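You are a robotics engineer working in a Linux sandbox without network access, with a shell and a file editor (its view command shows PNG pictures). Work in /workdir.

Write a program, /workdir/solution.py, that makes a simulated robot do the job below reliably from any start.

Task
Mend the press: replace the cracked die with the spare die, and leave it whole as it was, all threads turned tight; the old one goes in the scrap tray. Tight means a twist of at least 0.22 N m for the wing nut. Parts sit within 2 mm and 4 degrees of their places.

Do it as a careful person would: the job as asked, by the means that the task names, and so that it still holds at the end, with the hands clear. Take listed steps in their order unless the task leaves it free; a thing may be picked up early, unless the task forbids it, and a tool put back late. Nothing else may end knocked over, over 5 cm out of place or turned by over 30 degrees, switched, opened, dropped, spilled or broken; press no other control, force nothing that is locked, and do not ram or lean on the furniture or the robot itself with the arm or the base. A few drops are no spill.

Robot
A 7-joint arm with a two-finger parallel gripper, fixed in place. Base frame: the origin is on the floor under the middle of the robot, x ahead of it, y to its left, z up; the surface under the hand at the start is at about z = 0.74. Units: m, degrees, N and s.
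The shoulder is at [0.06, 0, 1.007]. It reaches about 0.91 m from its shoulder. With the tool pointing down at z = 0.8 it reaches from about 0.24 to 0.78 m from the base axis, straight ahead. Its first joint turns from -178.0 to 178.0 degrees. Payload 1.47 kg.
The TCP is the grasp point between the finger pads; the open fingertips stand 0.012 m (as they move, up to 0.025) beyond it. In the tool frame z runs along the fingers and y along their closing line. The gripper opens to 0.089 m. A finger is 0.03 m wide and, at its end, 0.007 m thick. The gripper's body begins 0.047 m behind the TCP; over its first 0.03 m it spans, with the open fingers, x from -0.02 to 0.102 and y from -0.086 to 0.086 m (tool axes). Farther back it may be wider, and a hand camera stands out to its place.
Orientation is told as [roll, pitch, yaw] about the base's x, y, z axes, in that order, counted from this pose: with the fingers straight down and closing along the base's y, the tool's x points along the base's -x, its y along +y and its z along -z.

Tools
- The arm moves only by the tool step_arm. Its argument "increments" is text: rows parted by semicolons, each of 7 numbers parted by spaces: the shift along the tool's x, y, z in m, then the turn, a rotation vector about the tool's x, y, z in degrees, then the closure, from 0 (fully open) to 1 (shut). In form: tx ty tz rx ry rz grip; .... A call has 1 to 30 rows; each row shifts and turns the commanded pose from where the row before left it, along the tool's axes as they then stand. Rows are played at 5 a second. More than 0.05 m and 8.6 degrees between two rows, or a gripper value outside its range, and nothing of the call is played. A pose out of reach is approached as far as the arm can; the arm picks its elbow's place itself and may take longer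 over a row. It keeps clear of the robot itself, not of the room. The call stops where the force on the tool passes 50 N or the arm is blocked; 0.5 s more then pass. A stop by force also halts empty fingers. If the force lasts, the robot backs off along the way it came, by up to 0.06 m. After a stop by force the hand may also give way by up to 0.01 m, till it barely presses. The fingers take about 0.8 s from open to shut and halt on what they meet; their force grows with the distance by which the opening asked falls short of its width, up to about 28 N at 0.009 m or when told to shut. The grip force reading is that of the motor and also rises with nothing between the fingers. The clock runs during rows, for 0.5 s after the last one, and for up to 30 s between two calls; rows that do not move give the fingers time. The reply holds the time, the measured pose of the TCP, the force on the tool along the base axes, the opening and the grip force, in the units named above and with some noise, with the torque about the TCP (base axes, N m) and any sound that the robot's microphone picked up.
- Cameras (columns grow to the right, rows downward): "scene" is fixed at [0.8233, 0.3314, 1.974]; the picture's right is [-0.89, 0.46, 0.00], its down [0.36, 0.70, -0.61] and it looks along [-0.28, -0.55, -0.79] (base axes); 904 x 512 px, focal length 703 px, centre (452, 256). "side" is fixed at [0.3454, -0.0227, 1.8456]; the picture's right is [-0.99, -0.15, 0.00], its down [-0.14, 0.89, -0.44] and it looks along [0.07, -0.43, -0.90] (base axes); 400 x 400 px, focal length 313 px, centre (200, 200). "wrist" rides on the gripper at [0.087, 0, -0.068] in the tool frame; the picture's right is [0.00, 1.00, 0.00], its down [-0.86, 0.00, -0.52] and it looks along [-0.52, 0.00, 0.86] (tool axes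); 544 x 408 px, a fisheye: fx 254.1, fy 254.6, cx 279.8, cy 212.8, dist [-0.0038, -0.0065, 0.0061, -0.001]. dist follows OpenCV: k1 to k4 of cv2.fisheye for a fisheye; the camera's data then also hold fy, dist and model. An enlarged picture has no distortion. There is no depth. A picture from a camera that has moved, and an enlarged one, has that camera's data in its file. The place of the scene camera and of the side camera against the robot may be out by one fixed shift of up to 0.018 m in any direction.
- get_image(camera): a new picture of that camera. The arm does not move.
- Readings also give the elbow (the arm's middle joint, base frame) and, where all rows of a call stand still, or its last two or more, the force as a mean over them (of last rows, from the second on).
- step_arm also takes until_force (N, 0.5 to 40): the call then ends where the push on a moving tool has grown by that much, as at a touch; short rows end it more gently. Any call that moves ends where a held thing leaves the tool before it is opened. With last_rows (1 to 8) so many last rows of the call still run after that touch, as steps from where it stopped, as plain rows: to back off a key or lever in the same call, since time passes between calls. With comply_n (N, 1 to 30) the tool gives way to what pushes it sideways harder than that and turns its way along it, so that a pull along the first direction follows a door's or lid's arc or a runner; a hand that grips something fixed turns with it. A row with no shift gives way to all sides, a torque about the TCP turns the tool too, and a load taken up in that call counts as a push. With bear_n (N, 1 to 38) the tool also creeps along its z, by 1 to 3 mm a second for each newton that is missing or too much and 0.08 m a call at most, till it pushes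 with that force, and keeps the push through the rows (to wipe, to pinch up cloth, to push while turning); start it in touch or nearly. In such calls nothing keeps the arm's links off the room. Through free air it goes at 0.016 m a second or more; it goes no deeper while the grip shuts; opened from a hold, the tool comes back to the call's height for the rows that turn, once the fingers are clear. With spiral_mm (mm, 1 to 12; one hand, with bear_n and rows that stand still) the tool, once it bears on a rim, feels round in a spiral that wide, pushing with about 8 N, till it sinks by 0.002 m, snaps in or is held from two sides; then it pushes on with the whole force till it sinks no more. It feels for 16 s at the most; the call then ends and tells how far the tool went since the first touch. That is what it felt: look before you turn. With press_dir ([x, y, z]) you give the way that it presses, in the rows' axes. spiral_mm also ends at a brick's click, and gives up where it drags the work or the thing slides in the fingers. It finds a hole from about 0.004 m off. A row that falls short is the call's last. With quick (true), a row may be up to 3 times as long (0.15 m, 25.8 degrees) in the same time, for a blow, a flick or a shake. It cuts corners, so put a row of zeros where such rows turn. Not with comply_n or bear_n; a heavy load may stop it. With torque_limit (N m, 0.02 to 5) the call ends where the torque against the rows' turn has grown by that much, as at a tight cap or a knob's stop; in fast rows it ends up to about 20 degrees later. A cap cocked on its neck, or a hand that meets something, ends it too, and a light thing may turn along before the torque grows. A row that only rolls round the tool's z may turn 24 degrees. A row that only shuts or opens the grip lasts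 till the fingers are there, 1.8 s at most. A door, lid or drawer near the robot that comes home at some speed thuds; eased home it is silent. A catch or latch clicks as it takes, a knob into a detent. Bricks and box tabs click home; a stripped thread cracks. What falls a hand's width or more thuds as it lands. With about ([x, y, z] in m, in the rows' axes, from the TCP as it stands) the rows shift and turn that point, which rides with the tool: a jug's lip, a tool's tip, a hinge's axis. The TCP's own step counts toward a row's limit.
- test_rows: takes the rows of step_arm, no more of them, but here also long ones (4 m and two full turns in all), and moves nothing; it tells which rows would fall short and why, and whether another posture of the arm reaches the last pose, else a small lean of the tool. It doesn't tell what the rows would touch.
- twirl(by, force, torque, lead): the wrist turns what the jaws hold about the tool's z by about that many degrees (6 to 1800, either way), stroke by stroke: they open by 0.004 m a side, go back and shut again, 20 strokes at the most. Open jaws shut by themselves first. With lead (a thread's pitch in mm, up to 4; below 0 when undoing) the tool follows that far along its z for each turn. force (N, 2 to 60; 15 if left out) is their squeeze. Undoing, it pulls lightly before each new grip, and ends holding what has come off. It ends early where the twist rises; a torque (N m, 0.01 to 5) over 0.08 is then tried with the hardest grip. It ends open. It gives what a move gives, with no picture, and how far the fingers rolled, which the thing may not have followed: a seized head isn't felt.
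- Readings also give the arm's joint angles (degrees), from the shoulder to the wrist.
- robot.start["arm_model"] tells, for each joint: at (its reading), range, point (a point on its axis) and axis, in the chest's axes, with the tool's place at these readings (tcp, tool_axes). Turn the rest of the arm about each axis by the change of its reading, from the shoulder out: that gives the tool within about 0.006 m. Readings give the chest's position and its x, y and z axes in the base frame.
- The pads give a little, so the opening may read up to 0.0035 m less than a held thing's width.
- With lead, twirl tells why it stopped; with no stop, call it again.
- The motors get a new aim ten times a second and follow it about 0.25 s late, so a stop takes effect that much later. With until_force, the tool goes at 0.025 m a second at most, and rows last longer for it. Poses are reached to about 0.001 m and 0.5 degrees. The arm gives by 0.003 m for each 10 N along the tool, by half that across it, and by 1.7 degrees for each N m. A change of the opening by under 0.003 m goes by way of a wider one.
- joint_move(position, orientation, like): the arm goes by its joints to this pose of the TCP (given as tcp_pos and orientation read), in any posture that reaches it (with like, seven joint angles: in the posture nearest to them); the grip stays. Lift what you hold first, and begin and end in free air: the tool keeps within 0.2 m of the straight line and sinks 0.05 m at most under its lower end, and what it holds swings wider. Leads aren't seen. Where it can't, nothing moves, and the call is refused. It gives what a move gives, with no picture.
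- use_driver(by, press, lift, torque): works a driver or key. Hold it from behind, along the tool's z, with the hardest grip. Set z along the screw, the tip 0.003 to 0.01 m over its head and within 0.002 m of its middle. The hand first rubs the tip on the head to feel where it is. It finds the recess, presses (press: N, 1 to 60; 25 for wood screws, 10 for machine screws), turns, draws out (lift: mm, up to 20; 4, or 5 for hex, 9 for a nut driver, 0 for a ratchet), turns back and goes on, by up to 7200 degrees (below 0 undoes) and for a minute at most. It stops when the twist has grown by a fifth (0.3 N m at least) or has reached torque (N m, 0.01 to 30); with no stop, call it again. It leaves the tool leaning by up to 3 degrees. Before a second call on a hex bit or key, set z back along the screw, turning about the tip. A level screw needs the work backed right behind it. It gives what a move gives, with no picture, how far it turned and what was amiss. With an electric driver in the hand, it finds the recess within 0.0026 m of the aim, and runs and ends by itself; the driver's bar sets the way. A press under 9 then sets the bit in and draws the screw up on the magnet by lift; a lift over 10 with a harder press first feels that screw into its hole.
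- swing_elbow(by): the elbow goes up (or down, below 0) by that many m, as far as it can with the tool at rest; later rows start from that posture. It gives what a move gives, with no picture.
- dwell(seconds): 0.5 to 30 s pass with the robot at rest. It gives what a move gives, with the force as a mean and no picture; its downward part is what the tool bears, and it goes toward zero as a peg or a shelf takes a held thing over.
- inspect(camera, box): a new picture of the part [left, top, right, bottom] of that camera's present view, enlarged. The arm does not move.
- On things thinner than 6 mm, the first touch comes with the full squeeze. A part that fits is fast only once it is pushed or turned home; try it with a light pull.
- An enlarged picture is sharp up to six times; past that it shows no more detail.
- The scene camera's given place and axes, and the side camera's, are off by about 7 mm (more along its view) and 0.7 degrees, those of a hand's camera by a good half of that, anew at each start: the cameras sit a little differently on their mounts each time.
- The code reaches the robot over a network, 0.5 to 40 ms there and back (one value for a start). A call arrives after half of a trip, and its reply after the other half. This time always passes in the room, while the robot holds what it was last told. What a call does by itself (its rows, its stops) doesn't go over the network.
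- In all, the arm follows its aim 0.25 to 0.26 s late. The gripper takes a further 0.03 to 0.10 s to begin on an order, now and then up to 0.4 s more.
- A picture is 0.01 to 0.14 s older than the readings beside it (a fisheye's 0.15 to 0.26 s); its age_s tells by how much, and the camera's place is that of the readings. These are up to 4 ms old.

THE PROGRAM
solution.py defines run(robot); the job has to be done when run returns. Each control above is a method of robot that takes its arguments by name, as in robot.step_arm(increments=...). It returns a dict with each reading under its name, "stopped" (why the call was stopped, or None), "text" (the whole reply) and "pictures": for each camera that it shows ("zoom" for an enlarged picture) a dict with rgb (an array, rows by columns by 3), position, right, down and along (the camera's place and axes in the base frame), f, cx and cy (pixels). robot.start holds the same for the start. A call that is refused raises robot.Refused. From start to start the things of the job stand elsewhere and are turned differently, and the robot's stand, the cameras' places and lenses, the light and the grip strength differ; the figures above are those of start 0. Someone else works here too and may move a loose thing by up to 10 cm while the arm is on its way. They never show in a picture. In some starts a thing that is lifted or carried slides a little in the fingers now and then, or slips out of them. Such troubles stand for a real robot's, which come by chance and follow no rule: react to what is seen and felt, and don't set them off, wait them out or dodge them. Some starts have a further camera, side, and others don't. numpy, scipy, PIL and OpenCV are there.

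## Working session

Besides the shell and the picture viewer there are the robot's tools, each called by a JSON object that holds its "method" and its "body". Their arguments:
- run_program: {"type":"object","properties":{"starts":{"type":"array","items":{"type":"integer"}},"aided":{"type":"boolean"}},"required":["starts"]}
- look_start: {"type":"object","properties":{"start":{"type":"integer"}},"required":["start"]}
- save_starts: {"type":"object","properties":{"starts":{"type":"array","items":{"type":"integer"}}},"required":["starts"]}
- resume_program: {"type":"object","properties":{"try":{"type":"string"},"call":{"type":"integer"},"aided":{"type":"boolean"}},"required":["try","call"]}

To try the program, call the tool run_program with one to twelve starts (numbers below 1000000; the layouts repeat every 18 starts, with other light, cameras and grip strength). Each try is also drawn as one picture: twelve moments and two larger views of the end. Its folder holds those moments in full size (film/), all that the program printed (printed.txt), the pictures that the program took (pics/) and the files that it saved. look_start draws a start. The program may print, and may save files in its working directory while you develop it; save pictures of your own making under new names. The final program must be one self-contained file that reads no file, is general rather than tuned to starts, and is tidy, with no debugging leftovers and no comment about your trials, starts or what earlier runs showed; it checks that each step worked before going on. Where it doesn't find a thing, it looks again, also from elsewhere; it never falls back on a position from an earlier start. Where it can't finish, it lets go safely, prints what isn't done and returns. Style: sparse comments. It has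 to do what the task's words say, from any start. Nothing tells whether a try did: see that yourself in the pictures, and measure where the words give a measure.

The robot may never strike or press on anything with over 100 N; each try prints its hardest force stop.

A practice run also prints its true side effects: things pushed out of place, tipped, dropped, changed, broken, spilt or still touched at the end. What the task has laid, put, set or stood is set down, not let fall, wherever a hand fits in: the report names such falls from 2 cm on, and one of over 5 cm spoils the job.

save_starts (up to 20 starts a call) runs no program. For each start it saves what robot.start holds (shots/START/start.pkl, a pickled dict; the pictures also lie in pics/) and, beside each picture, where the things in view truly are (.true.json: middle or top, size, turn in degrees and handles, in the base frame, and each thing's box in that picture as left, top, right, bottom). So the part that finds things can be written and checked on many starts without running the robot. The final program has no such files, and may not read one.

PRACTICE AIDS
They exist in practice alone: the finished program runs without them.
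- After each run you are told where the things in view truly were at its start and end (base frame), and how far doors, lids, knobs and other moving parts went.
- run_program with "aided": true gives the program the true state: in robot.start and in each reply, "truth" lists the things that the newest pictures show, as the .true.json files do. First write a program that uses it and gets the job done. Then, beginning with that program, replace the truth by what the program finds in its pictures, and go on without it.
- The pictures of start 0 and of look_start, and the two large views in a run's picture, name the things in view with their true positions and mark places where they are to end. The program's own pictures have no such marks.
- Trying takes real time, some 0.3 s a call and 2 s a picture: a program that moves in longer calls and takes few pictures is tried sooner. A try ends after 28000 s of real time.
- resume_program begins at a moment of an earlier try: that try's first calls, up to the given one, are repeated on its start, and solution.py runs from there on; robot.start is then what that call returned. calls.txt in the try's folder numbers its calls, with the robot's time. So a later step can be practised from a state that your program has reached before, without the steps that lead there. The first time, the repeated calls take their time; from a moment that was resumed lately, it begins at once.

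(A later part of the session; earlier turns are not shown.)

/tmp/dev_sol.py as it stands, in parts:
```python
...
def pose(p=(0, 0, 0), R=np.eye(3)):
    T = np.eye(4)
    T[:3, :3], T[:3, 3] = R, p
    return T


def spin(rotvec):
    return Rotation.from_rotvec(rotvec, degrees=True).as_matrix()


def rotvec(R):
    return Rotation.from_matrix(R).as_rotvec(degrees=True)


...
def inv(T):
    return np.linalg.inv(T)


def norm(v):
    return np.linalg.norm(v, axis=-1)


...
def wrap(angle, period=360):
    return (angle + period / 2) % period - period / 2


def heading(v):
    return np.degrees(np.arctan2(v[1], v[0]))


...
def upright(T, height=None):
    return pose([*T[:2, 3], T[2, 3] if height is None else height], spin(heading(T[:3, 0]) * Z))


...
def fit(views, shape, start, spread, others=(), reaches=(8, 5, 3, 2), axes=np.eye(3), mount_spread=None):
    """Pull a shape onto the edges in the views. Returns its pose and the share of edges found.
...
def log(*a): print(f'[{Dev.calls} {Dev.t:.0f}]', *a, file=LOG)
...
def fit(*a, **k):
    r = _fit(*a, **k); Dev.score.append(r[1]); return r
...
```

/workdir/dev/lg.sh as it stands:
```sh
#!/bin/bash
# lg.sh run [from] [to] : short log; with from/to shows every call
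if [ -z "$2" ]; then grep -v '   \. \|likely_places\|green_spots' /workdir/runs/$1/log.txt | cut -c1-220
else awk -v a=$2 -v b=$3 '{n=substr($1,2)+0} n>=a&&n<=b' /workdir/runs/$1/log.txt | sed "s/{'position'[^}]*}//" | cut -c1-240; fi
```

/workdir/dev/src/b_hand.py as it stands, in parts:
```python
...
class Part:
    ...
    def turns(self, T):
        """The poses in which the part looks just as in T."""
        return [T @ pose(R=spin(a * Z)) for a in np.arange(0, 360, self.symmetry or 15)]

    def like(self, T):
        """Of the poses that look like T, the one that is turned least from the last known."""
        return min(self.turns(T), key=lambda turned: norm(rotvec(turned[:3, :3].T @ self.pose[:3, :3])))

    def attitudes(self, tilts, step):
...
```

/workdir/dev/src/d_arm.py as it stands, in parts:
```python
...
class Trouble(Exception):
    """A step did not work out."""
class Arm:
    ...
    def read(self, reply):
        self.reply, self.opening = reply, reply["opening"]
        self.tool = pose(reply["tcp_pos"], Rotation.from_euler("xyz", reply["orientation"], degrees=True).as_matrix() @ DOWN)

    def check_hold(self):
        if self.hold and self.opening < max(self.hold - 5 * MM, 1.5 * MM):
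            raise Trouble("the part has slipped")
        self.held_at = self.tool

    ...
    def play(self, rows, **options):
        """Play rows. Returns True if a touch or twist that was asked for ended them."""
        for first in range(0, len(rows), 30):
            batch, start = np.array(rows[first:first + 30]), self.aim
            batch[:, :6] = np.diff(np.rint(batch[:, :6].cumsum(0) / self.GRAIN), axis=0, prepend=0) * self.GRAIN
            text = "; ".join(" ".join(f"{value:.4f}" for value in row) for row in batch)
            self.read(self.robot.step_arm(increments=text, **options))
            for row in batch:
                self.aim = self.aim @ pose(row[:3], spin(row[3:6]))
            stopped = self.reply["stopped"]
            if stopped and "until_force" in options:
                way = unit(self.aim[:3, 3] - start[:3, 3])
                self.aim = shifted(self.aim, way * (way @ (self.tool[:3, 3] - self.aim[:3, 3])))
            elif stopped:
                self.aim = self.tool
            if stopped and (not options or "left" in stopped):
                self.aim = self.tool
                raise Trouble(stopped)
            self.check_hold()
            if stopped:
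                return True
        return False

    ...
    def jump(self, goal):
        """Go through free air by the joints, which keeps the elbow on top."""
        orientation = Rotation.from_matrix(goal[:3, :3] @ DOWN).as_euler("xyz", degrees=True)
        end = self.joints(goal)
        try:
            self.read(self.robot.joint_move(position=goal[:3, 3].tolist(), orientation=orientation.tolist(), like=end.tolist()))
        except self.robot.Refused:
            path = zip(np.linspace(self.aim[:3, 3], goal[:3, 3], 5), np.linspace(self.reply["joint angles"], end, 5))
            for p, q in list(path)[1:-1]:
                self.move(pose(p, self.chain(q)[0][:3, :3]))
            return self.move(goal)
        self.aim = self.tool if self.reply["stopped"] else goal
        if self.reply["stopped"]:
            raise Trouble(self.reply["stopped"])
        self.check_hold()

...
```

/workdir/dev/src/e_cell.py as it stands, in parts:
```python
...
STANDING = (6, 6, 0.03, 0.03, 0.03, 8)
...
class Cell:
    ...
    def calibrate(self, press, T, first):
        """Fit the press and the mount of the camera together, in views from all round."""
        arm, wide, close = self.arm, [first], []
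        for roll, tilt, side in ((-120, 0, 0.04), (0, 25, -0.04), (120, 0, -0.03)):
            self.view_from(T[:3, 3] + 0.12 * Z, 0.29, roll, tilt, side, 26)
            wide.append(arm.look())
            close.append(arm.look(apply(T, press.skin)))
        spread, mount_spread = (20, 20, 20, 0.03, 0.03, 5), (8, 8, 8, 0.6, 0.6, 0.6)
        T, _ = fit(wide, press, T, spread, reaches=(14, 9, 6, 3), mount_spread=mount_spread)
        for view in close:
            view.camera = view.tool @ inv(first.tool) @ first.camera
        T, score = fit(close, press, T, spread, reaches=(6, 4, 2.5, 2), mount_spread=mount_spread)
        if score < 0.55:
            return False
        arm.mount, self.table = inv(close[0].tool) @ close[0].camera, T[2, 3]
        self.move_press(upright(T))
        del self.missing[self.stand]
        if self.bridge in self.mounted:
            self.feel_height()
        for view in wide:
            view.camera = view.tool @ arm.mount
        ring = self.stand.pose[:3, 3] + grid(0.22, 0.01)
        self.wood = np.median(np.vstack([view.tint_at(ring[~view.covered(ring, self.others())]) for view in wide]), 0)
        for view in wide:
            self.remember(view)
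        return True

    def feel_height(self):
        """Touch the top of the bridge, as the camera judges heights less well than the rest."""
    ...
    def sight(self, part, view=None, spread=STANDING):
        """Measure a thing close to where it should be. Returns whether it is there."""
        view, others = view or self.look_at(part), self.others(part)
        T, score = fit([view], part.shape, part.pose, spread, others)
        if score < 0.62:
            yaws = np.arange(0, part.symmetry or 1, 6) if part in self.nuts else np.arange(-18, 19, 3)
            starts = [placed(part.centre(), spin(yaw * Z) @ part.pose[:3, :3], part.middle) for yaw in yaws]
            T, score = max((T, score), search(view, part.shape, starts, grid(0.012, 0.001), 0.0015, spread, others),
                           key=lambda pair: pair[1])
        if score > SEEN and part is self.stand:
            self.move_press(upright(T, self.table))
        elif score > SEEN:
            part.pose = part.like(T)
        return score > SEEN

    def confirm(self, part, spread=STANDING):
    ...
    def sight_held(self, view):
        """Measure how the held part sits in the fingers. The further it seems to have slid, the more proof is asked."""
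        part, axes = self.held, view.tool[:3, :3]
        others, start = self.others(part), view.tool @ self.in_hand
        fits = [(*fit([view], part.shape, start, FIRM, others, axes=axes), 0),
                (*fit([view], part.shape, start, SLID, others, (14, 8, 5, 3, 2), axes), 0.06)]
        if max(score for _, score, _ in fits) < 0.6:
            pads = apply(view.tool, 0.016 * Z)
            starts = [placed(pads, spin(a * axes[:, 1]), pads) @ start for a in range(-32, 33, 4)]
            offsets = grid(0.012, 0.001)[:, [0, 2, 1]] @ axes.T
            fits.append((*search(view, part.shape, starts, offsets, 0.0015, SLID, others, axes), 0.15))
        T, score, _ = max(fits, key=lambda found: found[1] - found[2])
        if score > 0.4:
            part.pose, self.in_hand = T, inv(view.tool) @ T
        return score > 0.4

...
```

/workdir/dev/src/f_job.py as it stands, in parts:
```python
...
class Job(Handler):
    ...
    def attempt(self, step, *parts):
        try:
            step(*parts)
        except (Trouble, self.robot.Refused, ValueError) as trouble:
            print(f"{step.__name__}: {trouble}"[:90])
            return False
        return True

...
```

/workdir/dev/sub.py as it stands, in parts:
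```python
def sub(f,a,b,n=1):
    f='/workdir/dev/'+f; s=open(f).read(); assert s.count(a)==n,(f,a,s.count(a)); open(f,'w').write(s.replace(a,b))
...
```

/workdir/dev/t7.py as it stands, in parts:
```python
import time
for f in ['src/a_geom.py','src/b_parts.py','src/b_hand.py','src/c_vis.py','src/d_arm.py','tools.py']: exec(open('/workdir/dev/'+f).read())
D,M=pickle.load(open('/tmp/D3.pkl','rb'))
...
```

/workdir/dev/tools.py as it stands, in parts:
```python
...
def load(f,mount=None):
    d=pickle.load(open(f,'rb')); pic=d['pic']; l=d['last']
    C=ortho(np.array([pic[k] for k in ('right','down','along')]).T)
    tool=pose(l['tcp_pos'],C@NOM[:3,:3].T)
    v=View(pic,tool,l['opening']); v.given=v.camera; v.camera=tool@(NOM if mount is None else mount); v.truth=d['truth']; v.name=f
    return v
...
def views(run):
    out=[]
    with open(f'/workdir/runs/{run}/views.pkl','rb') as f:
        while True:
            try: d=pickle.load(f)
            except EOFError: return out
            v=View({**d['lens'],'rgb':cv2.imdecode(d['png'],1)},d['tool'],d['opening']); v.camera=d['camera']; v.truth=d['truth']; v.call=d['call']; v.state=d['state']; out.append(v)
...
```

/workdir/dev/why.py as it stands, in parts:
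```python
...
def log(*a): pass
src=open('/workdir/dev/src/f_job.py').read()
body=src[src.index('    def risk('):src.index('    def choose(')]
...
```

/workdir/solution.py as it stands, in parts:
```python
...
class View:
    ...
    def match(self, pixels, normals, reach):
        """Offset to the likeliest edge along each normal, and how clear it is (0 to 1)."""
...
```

{"method": "run_program", "body": {"starts": [200,201,202,203,204,205,206,207,208,209,210,211]}}

```text
start 200: the program ran to its end; ended at 936 s after 611 calls; force stops 0; side effects: none; picture: runs/030_start200/film.png
truly, at the start (base frame, m): spare die middle [0.487, -0.262, 0.751], turned 121.0 degrees; brass barrel middle [0.403, -0.41, 0.862], turned -135.0 degrees; press bridge middle [0.403, -0.41, 0.936], turned -135.0 degrees; wing nut middle [0.445, -0.368, 0.929], turned -135.0 degrees; wing nut middle [0.361, -0.453, 0.929], turned -135.0 degrees; cracked die middle [0.403, -0.41, 0.815], turned -135.0 degrees; scrap tray top [0.244, -0.562, 0.744], turned -135.0 degrees; press stand middle [0.403, -0.41, 0.836], turned -135.0 degrees
truly, at the end (base frame, m): spare die middle [0.402, -0.41, 0.815], turned 105.0 degrees; brass barrel middle [0.402, -0.41, 0.862], turned -132.0 degrees; press bridge middle [0.402, -0.409, 0.936], turned -135.0 degrees; wing nut middle [0.445, -0.367, 0.929], turned 5.0 degrees; wing nut middle [0.359, -0.452, 0.929], turned -177.0 degrees; cracked die middle [0.244, -0.563, 0.755], turned -120.0 degrees; scrap tray top [0.244, -0.562, 0.744], turned -135.0 degrees; press stand middle [0.402, -0.41, 0.836], turned -135.0 degrees; scrap tray middle [0.244, -0.562, 0.755], turned -135.0 degrees
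The press is mended.

start 201: the program ran to its end; ended at 1016 s after 653 calls; force stops 0; side effects: none; picture: runs/030_start201/film.png
truly, at the start (base frame, m): spare die middle [0.467, -0.307, 0.751], turned 22.0 degrees; brass barrel middle [0.474, -0.481, 0.862], turned -135.0 degrees; press bridge middle [0.474, -0.481, 0.936], turned -135.0 degrees; wing nut middle [0.516, -0.438, 0.929], turned -135.0 degrees; wing nut middle [0.431, -0.523, 0.929], turned -135.0 degrees; scrap tray top [0.315, -0.633, 0.744], turned -135.0 degrees
truly, at the end (base frame, m): spare die middle [0.473, -0.48, 0.815], turned -15.0 degrees; brass barrel middle [0.473, -0.48, 0.862], turned -128.0 degrees; press bridge middle [0.473, -0.48, 0.936], turned -135.0 degrees; wing nut middle [0.515, -0.438, 0.929], turned 2.0 degrees; wing nut middle [0.43, -0.522, 0.929], turned -172.0 degrees; cracked die middle [0.315, -0.633, 0.755], turned -120.0 degrees; scrap tray top [0.315, -0.633, 0.744], turned -135.0 degrees; press stand middle [0.473, -0.48, 0.836], turned -135.0 degrees; scrap tray middle [0.315, -0.633, 0.755], turned -135.0 degrees
put_on: stopped in row 9: the held thing left the tool; the commanded pose is now the meas
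The press is mended.

start 202: the program ran to its end; ended at 900 s after 593 calls; force stops 0; side effects: none; picture: runs/030_start202/film.png
truly, at the start (base frame, m): spare die middle [0.511, -0.311, 0.751], turned -116.0 degrees; brass barrel middle [0.368, -0.445, 0.862], turned -135.0 degrees; press bridge middle [0.368, -0.445, 0.936], turned -135.0 degrees; wing nut middle [0.41, -0.403, 0.929], turned -135.0 degrees; wing nut middle [0.325, -0.488, 0.929], turned -135.0 degrees; scrap tray top [0.209, -0.598, 0.744], turned -135.0 degrees
truly, at the end (base frame, m): spare die middle [0.367, -0.445, 0.815], turned 165.0 degrees; brass barrel middle [0.367, -0.445, 0.862], turned -134.0 degrees; press bridge middle [0.367, -0.445, 0.936], turned -135.0 degrees; wing nut middle [0.41, -0.403, 0.929], turned 180.0 degrees; wing nut middle [0.325, -0.487, 0.929], turned -170.0 degrees; cracked die middle [0.209, -0.597, 0.755], turned -120.0 degrees; scrap tray top [0.209, -0.598, 0.744], turned -135.0 degrees; press stand middle [0.367, -0.445, 0.836], turned -135.0 degrees; scrap tray middle [0.209, -0.598, 0.755], turned -135.0 degrees
The press is mended.

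start 203: the program ran to its end; ended at 927 s after 599 calls; force stops 0; side effects: none; picture: runs/030_start203/film.png
truly, at the start (base frame, m): spare die middle [0.692, -0.288, 0.751], turned 108.0 degrees; brass barrel middle [0.474, -0.41, 0.862], turned -135.0 degrees; press bridge middle [0.474, -0.41, 0.936], turned -135.0 degrees; wing nut middle [0.516, -0.368, 0.929], turned -135.0 degrees; wing nut middle [0.431, -0.453, 0.929], turned -135.0 degrees; scrap tray top [0.315, -0.562, 0.744], turned -135.0 degrees; press stand middle [0.474, -0.41, 0.836], turned -135.0 degrees
truly, at the end (base frame, m): spare die middle [0.472, -0.41, 0.815], turned 105.0 degrees; brass barrel middle [0.472, -0.41, 0.862], turned -135.0 degrees; press bridge middle [0.472, -0.409, 0.936], turned -136.0 degrees; wing nut middle [0.515, -0.367, 0.929], turned -177.0 degrees; wing nut middle [0.43, -0.452, 0.929], turned -176.0 degrees; cracked die middle [0.315, -0.562, 0.755], turned 120.0 degrees; scrap tray top [0.315, -0.562, 0.744], turned -135.0 degrees; press stand middle [0.472, -0.409, 0.836], turned -135.0 degrees; scrap tray middle [0.315, -0.562, 0.755], turned -135.0 degrees
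The press is mended.

start 204: the program ran to its end; ended at 1012 s after 661 calls; force stops 0; side effects: none; picture: runs/030_start204/film.png
truly, at the start (base frame, m): spare die middle [0.493, -0.294, 0.751], turned 43.0 degrees; brass barrel middle [0.368, -0.446, 0.862], turned -135.0 degrees; press bridge middle [0.368, -0.446, 0.936], turned -135.0 degrees; wing nut middle [0.41, -0.403, 0.929], turned -135.0 degrees; wing nut middle [0.325, -0.488, 0.929], turned -135.0 degrees; cracked die middle [0.368, -0.446, 0.815], turned -135.0 degrees; scrap tray top [0.208, -0.598, 0.744], turned -135.0 degrees
truly, at the end (base frame, m): spare die middle [0.367, -0.445, 0.815], turned -15.0 degrees; brass barrel middle [0.368, -0.445, 0.862], turned -137.0 degrees; press bridge middle [0.367, -0.445, 0.936], turned -135.0 degrees; wing nut middle [0.41, -0.403, 0.929], turned -178.0 degrees; wing nut middle [0.325, -0.488, 0.929], turned -175.0 degrees; cracked die middle [0.209, -0.6, 0.755], turned -120.0 degrees; scrap tray top [0.208, -0.598, 0.744], turned -135.0 degrees; press stand middle [0.367, -0.445, 0.836], turned -135.0 degrees; scrap tray middle [0.208, -0.598, 0.755], turned -135.0 degrees
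put_on: the spare die is not where it should be
The press is mended.

start 205: the program ran to its end; ended at 1007 s after 635 calls; force stops 0; side effects: none; picture: runs/030_start205/film.png
truly, at the start (base frame, m): spare die middle [0.442, 0.239, 0.751], turned -84.0 degrees; brass barrel middle [0.525, 0.045, 0.862], turned -90.0 degrees; press bridge middle [0.525, 0.045, 0.936], turned -90.0 degrees; wing nut middle [0.525, 0.105, 0.929], turned -90.0 degrees; wing nut middle [0.525, -0.015, 0.929], turned -90.0 degrees; scrap tray top [0.52, -0.175, 0.744], turned -90.0 degrees; scrap tray middle [0.52, -0.175, 0.755], turned -90.0 degrees; press stand middle [0.525, 0.045, 0.836], turned -90.0 degrees
truly, at the end (base frame, m): spare die middle [0.524, 0.046, 0.815], turned -150.0 degrees; brass barrel middle [0.524, 0.046, 0.862], turned -90.0 degrees; press bridge middle [0.524, 0.045, 0.936], turned -90.0 degrees; wing nut middle [0.523, 0.106, 0.929], turned -131.0 degrees; wing nut middle [0.524, -0.014, 0.929], turned -125.0 degrees; cracked die middle [0.52, -0.174, 0.755], turned -180.0 degrees; scrap tray top [0.52, -0.175, 0.744], turned -90.0 degrees; press stand middle [0.524, 0.046, 0.836], turned -90.0 degrees; scrap tray middle [0.52, -0.175, 0.755], turned -90.0 degrees
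put_on: the barrel is not where it should be
The press is mended.

start 206: the program ran to its end; ended at 919 s after 612 calls; force stops 0; side effects: none; picture: runs/030_start206/film.png
truly, at the start (base frame, m): spare die middle [0.403, -0.351, 0.751], turned 33.0 degrees; brass barrel middle [0.332, -0.481, 0.862], turned -135.0 degrees; press bridge middle [0.332, -0.481, 0.936], turned -135.0 degrees; wing nut middle [0.375, -0.438, 0.929], turned -135.0 degrees; wing nut middle [0.29, -0.523, 0.929], turned -135.0 degrees; scrap tray top [0.173, -0.633, 0.744], turned -135.0 degrees
truly, at the end (base frame, m): spare die middle [0.332, -0.48, 0.815], turned -15.0 degrees; brass barrel middle [0.331, -0.48, 0.862], turned -136.0 degrees; press bridge middle [0.331, -0.48, 0.936], turned -135.0 degrees; wing nut middle [0.374, -0.437, 0.929], turned -175.0 degrees; wing nut middle [0.289, -0.522, 0.929], turned -179.0 degrees; cracked die middle [0.174, -0.634, 0.755], turned -120.0 degrees; scrap tray top [0.173, -0.633, 0.744], turned -135.0 degrees; press stand middle [0.331, -0.48, 0.836], turned -135.0 degrees; scrap tray middle [0.173, -0.633, 0.755], turned -135.0 degrees
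The press is mended.

start 207: the program ran to its end; ended at 927 s after 612 calls; force stops 0; side effects: none; picture: runs/030_start207/film.png
truly, at the start (base frame, m): spare die middle [0.432, -0.158, 0.751], turned -45.0 degrees; brass barrel middle [0.403, -0.41, 0.862], turned -135.0 degrees; press bridge middle [0.403, -0.41, 0.936], turned -135.0 degrees; wing nut middle [0.445, -0.368, 0.929], turned -135.0 degrees; wing nut middle [0.361, -0.453, 0.929], turned -135.0 degrees; cracked die middle [0.403, -0.41, 0.815], turned -135.0 degrees; scrap tray top [0.244, -0.562, 0.744], turned -135.0 degrees; press stand middle [0.403, -0.41, 0.836], turned -135.0 degrees; scrap tray middle [0.244, -0.562, 0.755], turned -135.0 degrees
truly, at the end (base frame, m): spare die middle [0.402, -0.409, 0.815], turned -135.0 degrees; brass barrel middle [0.402, -0.409, 0.862], turned -133.0 degrees; press bridge middle [0.402, -0.408, 0.936], turned -135.0 degrees; wing nut middle [0.444, -0.366, 0.929], turned 2.0 degrees; wing nut middle [0.359, -0.451, 0.929], turned -174.0 degrees; cracked die middle [0.244, -0.562, 0.755], turned -120.0 degrees; scrap tray top [0.244, -0.562, 0.744], turned -135.0 degrees; press stand middle [0.402, -0.409, 0.836], turned -135.0 degrees; scrap tray middle [0.244, -0.562, 0.755], turned -135.0 degrees
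The press is mended.

start 208: the program ran to its end; ended at 1263 s after 826 calls; force stops 0; side effects: none; picture: runs/030_start208/film.png
truly, at the start (base frame, m): spare die middle [0.663, -0.32, 0.751], turned 6.0 degrees; brass barrel middle [0.474, -0.481, 0.862], turned -135.0 degrees; press bridge middle [0.474, -0.481, 0.936], turned -135.0 degrees; wing nut middle [0.516, -0.439, 0.929], turned -135.0 degrees; wing nut middle [0.431, -0.523, 0.929], turned -135.0 degrees; cracked die middle [0.474, -0.481, 0.815], turned -135.0 degrees; scrap tray top [0.315, -0.633, 0.744], turned -135.0 degrees
truly, at the end (base frame, m): spare die middle [0.473, -0.48, 0.815], turned -135.0 degrees; brass barrel middle [0.474, -0.481, 0.862], turned -132.0 degrees; press bridge middle [0.474, -0.48, 0.936], turned -135.0 degrees; wing nut middle [0.516, -0.438, 0.929], turned -1.0 degrees; wing nut middle [0.431, -0.523, 0.929], turned -172.0 degrees; cracked die middle [0.315, -0.634, 0.755], turned -120.0 degrees; scrap tray top [0.315, -0.633, 0.744], turned -135.0 degrees; press stand middle [0.473, -0.48, 0.836], turned -135.0 degrees; scrap tray middle [0.315, -0.633, 0.755], turned -135.0 degrees
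put_on: the held thing left the tool; the commanded pose is now the measured one
clear_away: the spare die is not where it should be
put_on: the second wing nut does not go in
The press is mended.

start 209: the program ran to its end; ended at 1021 s after 692 calls; force stops 0; side effects: none; picture: runs/030_start209/film.png
truly, at the start (base frame, m): spare die middle [0.534, -0.37, 0.751], turned 57.0 degrees; brass barrel middle [0.438, -0.516, 0.862], turned -135.0 degrees; press bridge middle [0.438, -0.516, 0.936], turned -135.0 degrees; wing nut middle [0.481, -0.474, 0.929], turned -135.0 degrees; wing nut middle [0.396, -0.559, 0.929], turned -135.0 degrees; scrap tray top [0.279, -0.668, 0.744], turned -135.0 degrees
truly, at the end (base frame, m): spare die middle [0.437, -0.515, 0.815], turned 105.0 degrees; brass barrel middle [0.437, -0.516, 0.862], turned -142.0 degrees; press bridge middle [0.437, -0.515, 0.936], turned -135.0 degrees; wing nut middle [0.48, -0.473, 0.929], turned 179.0 degrees; wing nut middle [0.395, -0.558, 0.929], turned -175.0 degrees; cracked die middle [0.277, -0.671, 0.755], turned -120.0 degrees; scrap tray top [0.279, -0.668, 0.744], turned -135.0 degrees; press stand middle [0.437, -0.516, 0.836], turned -135.0 degrees; scrap tray middle [0.279, -0.668, 0.755], turned -135.0 degrees
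put_on: the barrel is not where it should be
The press is mended.

start 210: the program ran to its end; ended at 948 s after 626 calls; force stops 0; side effects: none; picture: runs/030_start210/film.png
truly, at the start (base frame, m): spare die middle [0.626, -0.361, 0.751], turned -174.0 degrees; brass barrel middle [0.403, -0.41, 0.862], turned -135.0 degrees; press bridge middle [0.403, -0.41, 0.936], turned -135.0 degrees; wing nut middle [0.445, -0.368, 0.929], turned -135.0 degrees; wing nut middle [0.361, -0.453, 0.929], turned -135.0 degrees; scrap tray top [0.244, -0.562, 0.744], turned -135.0 degrees; press stand middle [0.403, -0.41, 0.836], turned -135.0 degrees; scrap tray middle [0.244, -0.562, 0.755], turned -135.0 degrees
truly, at the end (base frame, m): spare die middle [0.403, -0.41, 0.815], turned 165.0 degrees; brass barrel middle [0.403, -0.41, 0.862], turned -135.0 degrees; press bridge middle [0.403, -0.409, 0.936], turned -135.0 degrees; wing nut middle [0.445, -0.367, 0.929], turned 5.0 degrees; wing nut middle [0.36, -0.452, 0.929], turned -174.0 degrees; cracked die middle [0.245, -0.562, 0.755], turned -119.0 degrees; scrap tray top [0.244, -0.562, 0.744], turned -135.0 degrees; press stand middle [0.403, -0.409, 0.836], turned -135.0 degrees; scrap tray middle [0.244, -0.562, 0.755], turned -135.0 degrees
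The press is mended.

start 211: the program ran to its end; ended at 993 s after 647 calls; force stops 0; side effects: none; picture: runs/030_start211/film.png
truly, at the start (base frame, m): spare die middle [0.582, -0.272, 0.751], turned -110.0 degrees; brass barrel middle [0.438, -0.375, 0.862], turned -135.0 degrees; press bridge middle [0.438, -0.375, 0.936], turned -135.0 degrees; wing nut middle [0.481, -0.332, 0.929], turned -135.0 degrees; wing nut middle [0.396, -0.417, 0.929], turned -135.0 degrees; scrap tray top [0.279, -0.527, 0.744], turned -135.0 degrees; scrap tray middle [0.279, -0.527, 0.755], turned -135.0 degrees
truly, at the end (base frame, m): spare die middle [0.437, -0.373, 0.815], turned -134.0 degrees; brass barrel middle [0.437, -0.372, 0.862], turned -134.0 degrees; press bridge middle [0.438, -0.372, 0.936], turned -135.0 degrees; wing nut middle [0.479, -0.33, 0.929], turned 4.0 degrees; wing nut middle [0.396, -0.416, 0.929], turned -174.0 degrees; cracked die middle [0.28, -0.527, 0.755], turned -120.0 degrees; scrap tray top [0.279, -0.527, 0.744], turned -135.0 degrees; press stand middle [0.437, -0.373, 0.836], turned -134.0 degrees; scrap tray middle [0.279, -0.527, 0.755], turned -135.0 degrees
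put_on: the spare die is not where it should be
The press is mended.
```

```bash
cd /workdir/dev; cp ../solution.py good_030.py; cat > /tmp/a.py <<'E'
import pickle,re,numpy as np
for n in (139,141,142,143,147,149):
    run=f'/workdir/runs/028_start{n}'
    steps=[(int(m.group(1)),m.group(2)) for l in open(run+'/log.txt') if (m:=re.match(r'\[(\d+) \d+\] ===== \d+ (.*)',l))]
    out=[];prev=None;p0=None
    with open(run+'/views.pkl','rb') as f:
        while True:
            try: d=pickle.load(f)
            except EOFError: break
            t=[t for t in d['truth'] if t['name']=='press stand']
            if not t: continue
            p=np.array([*t[0]['centre'][:2],t[0]['yaw']/1000])*1000
            if p0 is None: p0=p
            if prev is not None and np.abs(p-prev).max()>0.5:
                s=[x for c,x in steps if c<=d['call']]
                out.append(f"{s[-2][:22]}>{(p-p0).round().astype(int).tolist()}")
            prev=p
    print(n,*out,sep='\n    ')
E
python3 /tmp/a.py; ./lg.sh 028_start141 42 72 | grep '   \. ' | sed 's/   \. //' | cut -c1-150
```

```text
139
    put_on second wing nut>[0, 1, 0]
141
    find spare die>[-1, 0, 0]
    put_on second wing nut>[-2, 1, 0]
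142
    find spare die>[0, 1, 0]
    tighten second wing nu>[-1, 1, 0]
    tighten second wing nu>[-1, 2, 0]
143
    find spare die>[0, 1, 0]
    put_on first wing nut>[-1, 2, 0]
147
    clear_away second wing>[-1, 0, 0]
    put_on second wing nut>[-1, 1, 0]
149
    clear_away second wing>[-1, 1, 0]
    put_on first wing nut>[-2, 1, 0]
[42 63] step_ 2  [0.1408, -0.3687, 1.0396] [-0.1, -0.1, -14.6] F [0.13, 0.02, -0.18] M [0.01, -0.02, -0.01] op 0.022 j 0.2 116.8  
[43 65] joint 1  [0.4107, -0.4735, 1.0389] [0.0, -0.1, 45.0] F [0.2, 0.0, 1.0] M [0.0, 0.02, -0.03] op 0.022 j -2.2 81.0  
[44 66] step_ 3  [0.4098, -0.4738, 0.9897] [0.0, 0.0, 45.1] F [-0.8, 0.5, -0.3] M [0.02, 0.0, 0.03] op 0.022 j -2.6 80.7  
[46 67] step_ 2  [0.4096, -0.4739, 0.9896] [0.0, 0.0, 45.0] F [0.2, -1.3, 0.1] M [0.0, 0.03, -0.02] op 0.022 j -2.6 80.7  
[47 69] step_ 7 {'until_force': 5} [0.4092, -0.4741, 0.9578] [0.0, 0.0, 45.0] F [-0.4, -1.0, 0.3] M [0.03, 0.01, -0.02] op 0.022 j -2.9 80.5  
[48 70] step_ 2  [0.4093, -0.4742, 0.9575] [0.0, -0.1, 45.0] F [0.78, -0.79, -0.05] M [-0.03, -0.04, 0.0] op 0.0042 j -2.9 80.5  
[49 72] step_ 8  [0.4107, -0.4733, 0.9581] [0.0, 0.0, -144.1] F [2.2, 1.9, 0.0] M [-0.02, -0.12, -0.03] op 0.0042 j 20.4 -83.8  
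[50 76] step_ 11  [0.4096, -0.4741, 0.9695] [0.0, -0.1, 35.3] F [0.5, -0.2, 0.1] M [0.05, 0.01, 0.0] op 0.0219 j -3.7 90.1  
[51 77] step_ 3  [0.4094, -0.4741, 0.9574] [0.1, -0.1, 35.9] F [0.6, -0.4, 0.2] M [0.0, 0.02, 0.0] op 0.0219 j -3.7 89.3  
[52 78] step_ 2  [0.4094, -0.4742, 0.9574] [0.1, -0.1, 36.0] F [0.16, -0.01, 0.1] M [-0.01, -0.03, 0.03] op 0.0042 j -3.7 89.3  
[53 80] step_ 8  [0.4105, -0.4733, 0.958] [0.3, 0.0, -144.4] F [2.2, -1.0, -0.1] M [-0.01, 0.02, -0.03] op 0.0042 j 20.8 -83.4  
[54 83] step_ 11  [0.4084, -0.4742, 0.97] [0.0, -0.1, 35.1] F [-0.4, -0.3, -0.6] M [-0.01, 0.01, 0.0] op 0.0218 j -3.3 90.3  
[55 84] step_ 3  [0.4087, -0.4732, 0.9572] [0.0, -0.1, 35.8] F [-0.2, 0.1, -0.6] M [-0.02, 0.05, -0.04] op 0.0218 j -3.3 89.7  
[56 86] step_ 2  [0.4094, -0.4737, 0.9583] [-0.2, -0.1, 35.8] F [1.13, -1.5, -0.07] M [-0.08, -0.04, 0.01] op 0.004 j -3.3 89.7  
[57 88] step_ 8  [0.4103, -0.4731, 0.9589] [0.1, 0.1, -144.6] F [2.8, -2.1, -1.9] M [-0.08, -0.01, -0.01] op 0.004 j 23.9 -82.4  
[58 91] step_ 11  [0.4097, -0.4743, 0.9713] [0.1, -0.2, 35.2] F [-0.3, -0.7, 0.5] M [0.03, 0.04, 0.01] op 0.022 j -2.7 90.3  
[59 92] step_ 3  [0.4096, -0.474, 0.9605] [0.0, -0.3, 35.3] F [1.0, -0.1, -0.9] M [-0.03, -0.02, 0.0] op 0.022 j -2.7 90.2  
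[60 93] step_ 2  [0.4094, -0.4738, 0.9603] [0.1, -0.3, 35.3] F [-0.28, 0.23, 0.2] M [0.02, 0.02, -0.02] op 0.0041 j -2.7 90.2  
[61 95] step_ 9  [0.41, -0.4734, 0.9609] [0.2, -0.1, -144.2] F [2.6, -1.3, 1.4] M [-0.05, -0.04, -0.07] op 0.0041 j 21.9 -83.3  
[62 98] step_ 11  [0.4091, -0.4741, 0.9713] [0.0, -0.1, 35.1] F [0.0, -1.3, 0.1] M [0.06, -0.03, -0.02] op 0.022 j -1.5 90.9  
[63 100] step_ 3  [0.4091, -0.4732, 0.959] [0.0, 0.0, 35.8] F [-0.2, 0.2, 0.0] M [0.04, -0.03, 0.03] op 0.022 j -1.5 90.2  
[64 101] step_ 2  [0.4094, -0.4737, 0.9592] [-0.2, 0.0, 35.8] F [0.69, -1.13, 0.29] M [-0.04, -0.04, 0.02] op 0.0041 j -1.5 90.2  
[65 103] step_ 9  [0.4103, -0.473, 0.9596] [0.1, 0.1, -143.9] F [2.8, 1.6, 0.2] M [-0.02, 0.01, -0.03] op 0.0041 j 22.8 -83.5  
[66 106] step_ 11  [0.4092, -0.4734, 0.9722] [-0.1, -0.2, 35.5] F [-0.3, 0.0, 0.2] M [0.03, 0.0, -0.01] op 0.022 j -1.3 90.4  
[67 107] step_ 3  [0.4099, -0.4738, 0.9591] [0.0, -0.1, 35.9] F [-0.1, -0.4, -0.4] M [0.0, 0.01, -0.03] op 0.022 j -1.3 90.1  
[68 109] step_ 2  [0.4099, -0.4735, 0.9592] [0.0, -0.1, 35.9] F [-0.07, 0.64, 0.44] M [0.02, 0.01, 0.02] op 0.004 j -1.3 90.1  
[69 112] step_ 9  [0.4098, -0.4734, 0.9599] [0.1, -0.2, -144.0] F [-0.9, -0.7, -0.7] M [0.02, 0.02, 0.02] op 0.004 j 23.1 -83.1  
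[70 115] step_ 11  [0.4098, -0.4737, 0.9741] [0.2, 0.0, 35.8] F [0.6, 0.3, -0.2] M [0.0, 0.06, 0.03] op 0.0219 j -0.2 90.5  
[71 117] step_ 3  [0.4096, -0.4741, 0.9598] [0.1, -0.1, 36.1] F [0.1, 0.2, 0.2] M [-0.02, 0.02, -0.04] op 0.0219 j -0.3 90.1  
[72 118] step_ 2  [0.4095, -0.474, 0.9596] [0.1, -0.1, 36.1] F [-0.26, 0.19, 0.14] M [-0.02, 0.02, 0.02] op 0.0037 j -0.3 90.2  
```

```bash
cd /workdir/dev; cat > /tmp/e.py <<'E'
exec(open('sub.py').read())
sub('src/b_hand.py','''        return min(self.turns(T), key=lambda turned: norm(rotvec(turned[:3, :3].T @ self.pose[:3, :3])))
''','''        turn = heading(T[:3, :3].T @ self.pose[:3, 0])
        return T @ pose(R=spin((turn - (wrap(turn, self.symmetry) if self.symmetry else 0)) * Z))
''')
sub('src/e_cell.py','''            part.pose, self.in_hand = T, inv(view.tool) @ T
''','''            part.pose = part.like(T)
            self.in_hand = inv(view.tool) @ part.pose
''')
sub('src/e_cell.py','''        """Fit the press and the mount of the camera together, in views from all round."""''','''        """Fit the press in views from all round; the first time, fit the mount of the camera with it."""''')
sub('src/e_cell.py','''        T, _ = fit(wide, press, T, spread, reaches=(14, 9, 6, 3), mount_spread=mount_spread)''','''        if self.survey:
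            T, spread, mount_spread = upright(T, self.table), STANDING, None
        T, _ = fit(wide, press, T, spread, reaches=(14, 9, 6, 3), mount_spread=mount_spread)''')
sub('src/e_cell.py','        if self.bridge in self.mounted:\n            self.feel_height()','        if not self.survey:\n            self.feel_height()')
sub('src/d_arm.py','''            stopped = self.reply["stopped"]
''','''            stopped = self.stopped
''')
sub('src/d_arm.py','''        self.aim = self.tool if self.reply["stopped"] else goal
        if self.reply["stopped"]:
            raise Trouble(self.reply["stopped"])''','''        self.aim = self.tool if self.stopped else goal
        if self.stopped:
            raise Trouble(self.stopped)''')
sub('src/d_arm.py','''        self.reply, self.opening = reply, reply["opening"]
''','''        self.reply, self.opening, self.stopped = reply, reply["opening"], (reply.get("stopped") or "").split(";")[0]
''')
sub('src/d_arm.py','''            stopped = self.stopped
            if stopped and "until_force" in options:''','''            if self.stopped and "until_force" in options:''')
sub('src/d_arm.py','''            elif stopped:
                self.aim = self.tool
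            if stopped and (not options or "left" in stopped):
                self.aim = self.tool
                raise Trouble(stopped)
            self.check_hold()
            if stopped:
''','''            elif self.stopped:
                self.aim = self.tool
            if self.stopped and (not options or "left" in self.stopped):
                self.aim = self.tool
                raise Trouble(self.stopped)
            self.check_hold()
            if self.stopped:
''')
sub('src/f_job.py','''print(f"{step.__name__}: {trouble}"[:90])''','''print(f"Setback: {trouble}")''')
E
python3 /tmp/e.py; cat ../runs/02[3-9]_start*/log.txt | grep -o 'STOP .*' | sed 's/[0-9.]\+/N/g' | cut -c1-200 | sort | uniq -c | sort -rn
```

```text
    494 STOP stopped in row N: the force on the tool changed by as much as was asked; the commanded pose now lies on the row's line, as far along as the tool got 
     11 STOP stopped in row N: the held thing left the tool; the commanded pose is now the measured one 
      8 STOP stopped in row N: the held thing left the tool; the commanded pose is now the measured one heard: thud stopped in row N: the held thing left the tool; the commanded pose is now the measured one
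      6 STOP stopped in row N: the arm was blocked (hand on something outside); the commanded pose is now the measured one 
      5 STOP the held thing left the tool; the commanded pose is now the measured one heard: thud stopped: the held thing left the tool; the commanded pose is now the measured one
      2 STOP the held thing left the tool; the commanded pose is now the measured one 
      2 STOP stopped in row N: the torque grew by the amount asked; the commanded pose is now the measured one 
```

```bash
cd /workdir; ls; ls dev dev/src; cmp solution.py dev/good_030.py && echo same; wc -l solution.py
```

```text
dev
pics
runs
shots
solution.py
start0
dev:
aided.py
aided2.py
bench.py
bench_mk.py
build.py
dims.py
dr.sh
env.py
good_030.py
hooks.py
layouts.py
lg.sh
lib0.py
models_p.py
mont.py
pp.sh
src
sub.py
t1.py
t2.py
t3.py
t4.py
t5.py
t6.py
t7.py
tools.py
why.py
x_after.py
x_drop.py

dev/src:
a_geom.py
b_hand.py
b_parts.py
c_vis.py
d_arm.py
e_cell.py
f_job.py
same
1476 solution.py
```

```bash
cd /workdir; cat dev/build.py; python3 dev/build.py final out=/tmp/new.py; diff /tmp/new.py dev/good_030.py
```

```text
# usage: build.py [final] [only=N] [resume=runs/x/stateK.pkl] [extra=file.py]
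import sys,glob,pickle,zlib,base64
o=dict(a.split('=') if '=' in a else (a,1) for a in sys.argv[1:])
s=''.join(open('/workdir/dev/src/'+f).read().strip('\n')+'\n\n\n' for f in ['a_geom.py','b_parts.py','b_hand.py','c_vis.py','d_arm.py','e_cell.py','f_job.py']).rstrip('\n')+'\n'
if 'final' not in o:
    s+=open('/workdir/dev/hooks.py').read()
    if 'only' in o: s+=f"ONLY = {o['only']}\n"
    if 'resume' in o:
        b=open(o['resume'],'rb').read(); print('resume at call',pickle.loads(b)['calls']); s+=f"RESUME = {base64.b85encode(zlib.compress(b))!r}\n"
    if 'extra' in o: s+=open(o['extra']).read()
open(o.get('out','/workdir/solution.py'),'w').write(s); compile(s,'s','exec')
316,317c316
<         turn = heading(T[:3, :3].T @ self.pose[:3, 0])
<         return T @ pose(R=spin((turn - (wrap(turn, self.symmetry) if self.symmetry else 0)) * Z))
---
>         return min(self.turns(T), key=lambda turned: norm(rotvec(turned[:3, :3].T @ self.pose[:3, :3])))
536c535
<         self.reply, self.opening, self.stopped = reply, reply["opening"], (reply.get("stopped") or "").split(";")[0]
---
>         self.reply, self.opening = reply, reply["opening"]
594c593,594
<             if self.stopped and "until_force" in options:
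---
>             stopped = self.reply["stopped"]
>             if stopped and "until_force" in options:
597c597
<             elif self.stopped:
---
>             elif stopped:
599c599
<             if self.stopped and (not options or "left" in self.stopped):
---
>             if stopped and (not options or "left" in stopped):
601c601
<                 raise Trouble(self.stopped)
---
>                 raise Trouble(stopped)
603c603
<             if self.stopped:
---
>             if stopped:
642,644c642,644
<         self.aim = self.tool if self.stopped else goal
<         if self.stopped:
<             raise Trouble(self.stopped)
---
>         self.aim = self.tool if self.reply["stopped"] else goal
>         if self.reply["stopped"]:
>             raise Trouble(self.reply["stopped"])
805c805
<         """Fit the press in views from all round; the first time, fit the mount of the camera with it."""
---
>         """Fit the press and the mount of the camera together, in views from all round."""
812,813d811
<         if self.survey:
<             T, spread, mount_spread = upright(T, self.table), STANDING, None
823c821
<         if not self.survey:
---
>         if self.bridge in self.mounted:
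920,921c918
<             part.pose = part.like(T)
<             self.in_hand = inv(view.tool) @ part.pose
---
>             part.pose, self.in_hand = T, inv(view.tool) @ T
1454c1451
<             print(f"Setback: {trouble}")
---
>             print(f"{step.__name__}: {trouble}"[:90])
```

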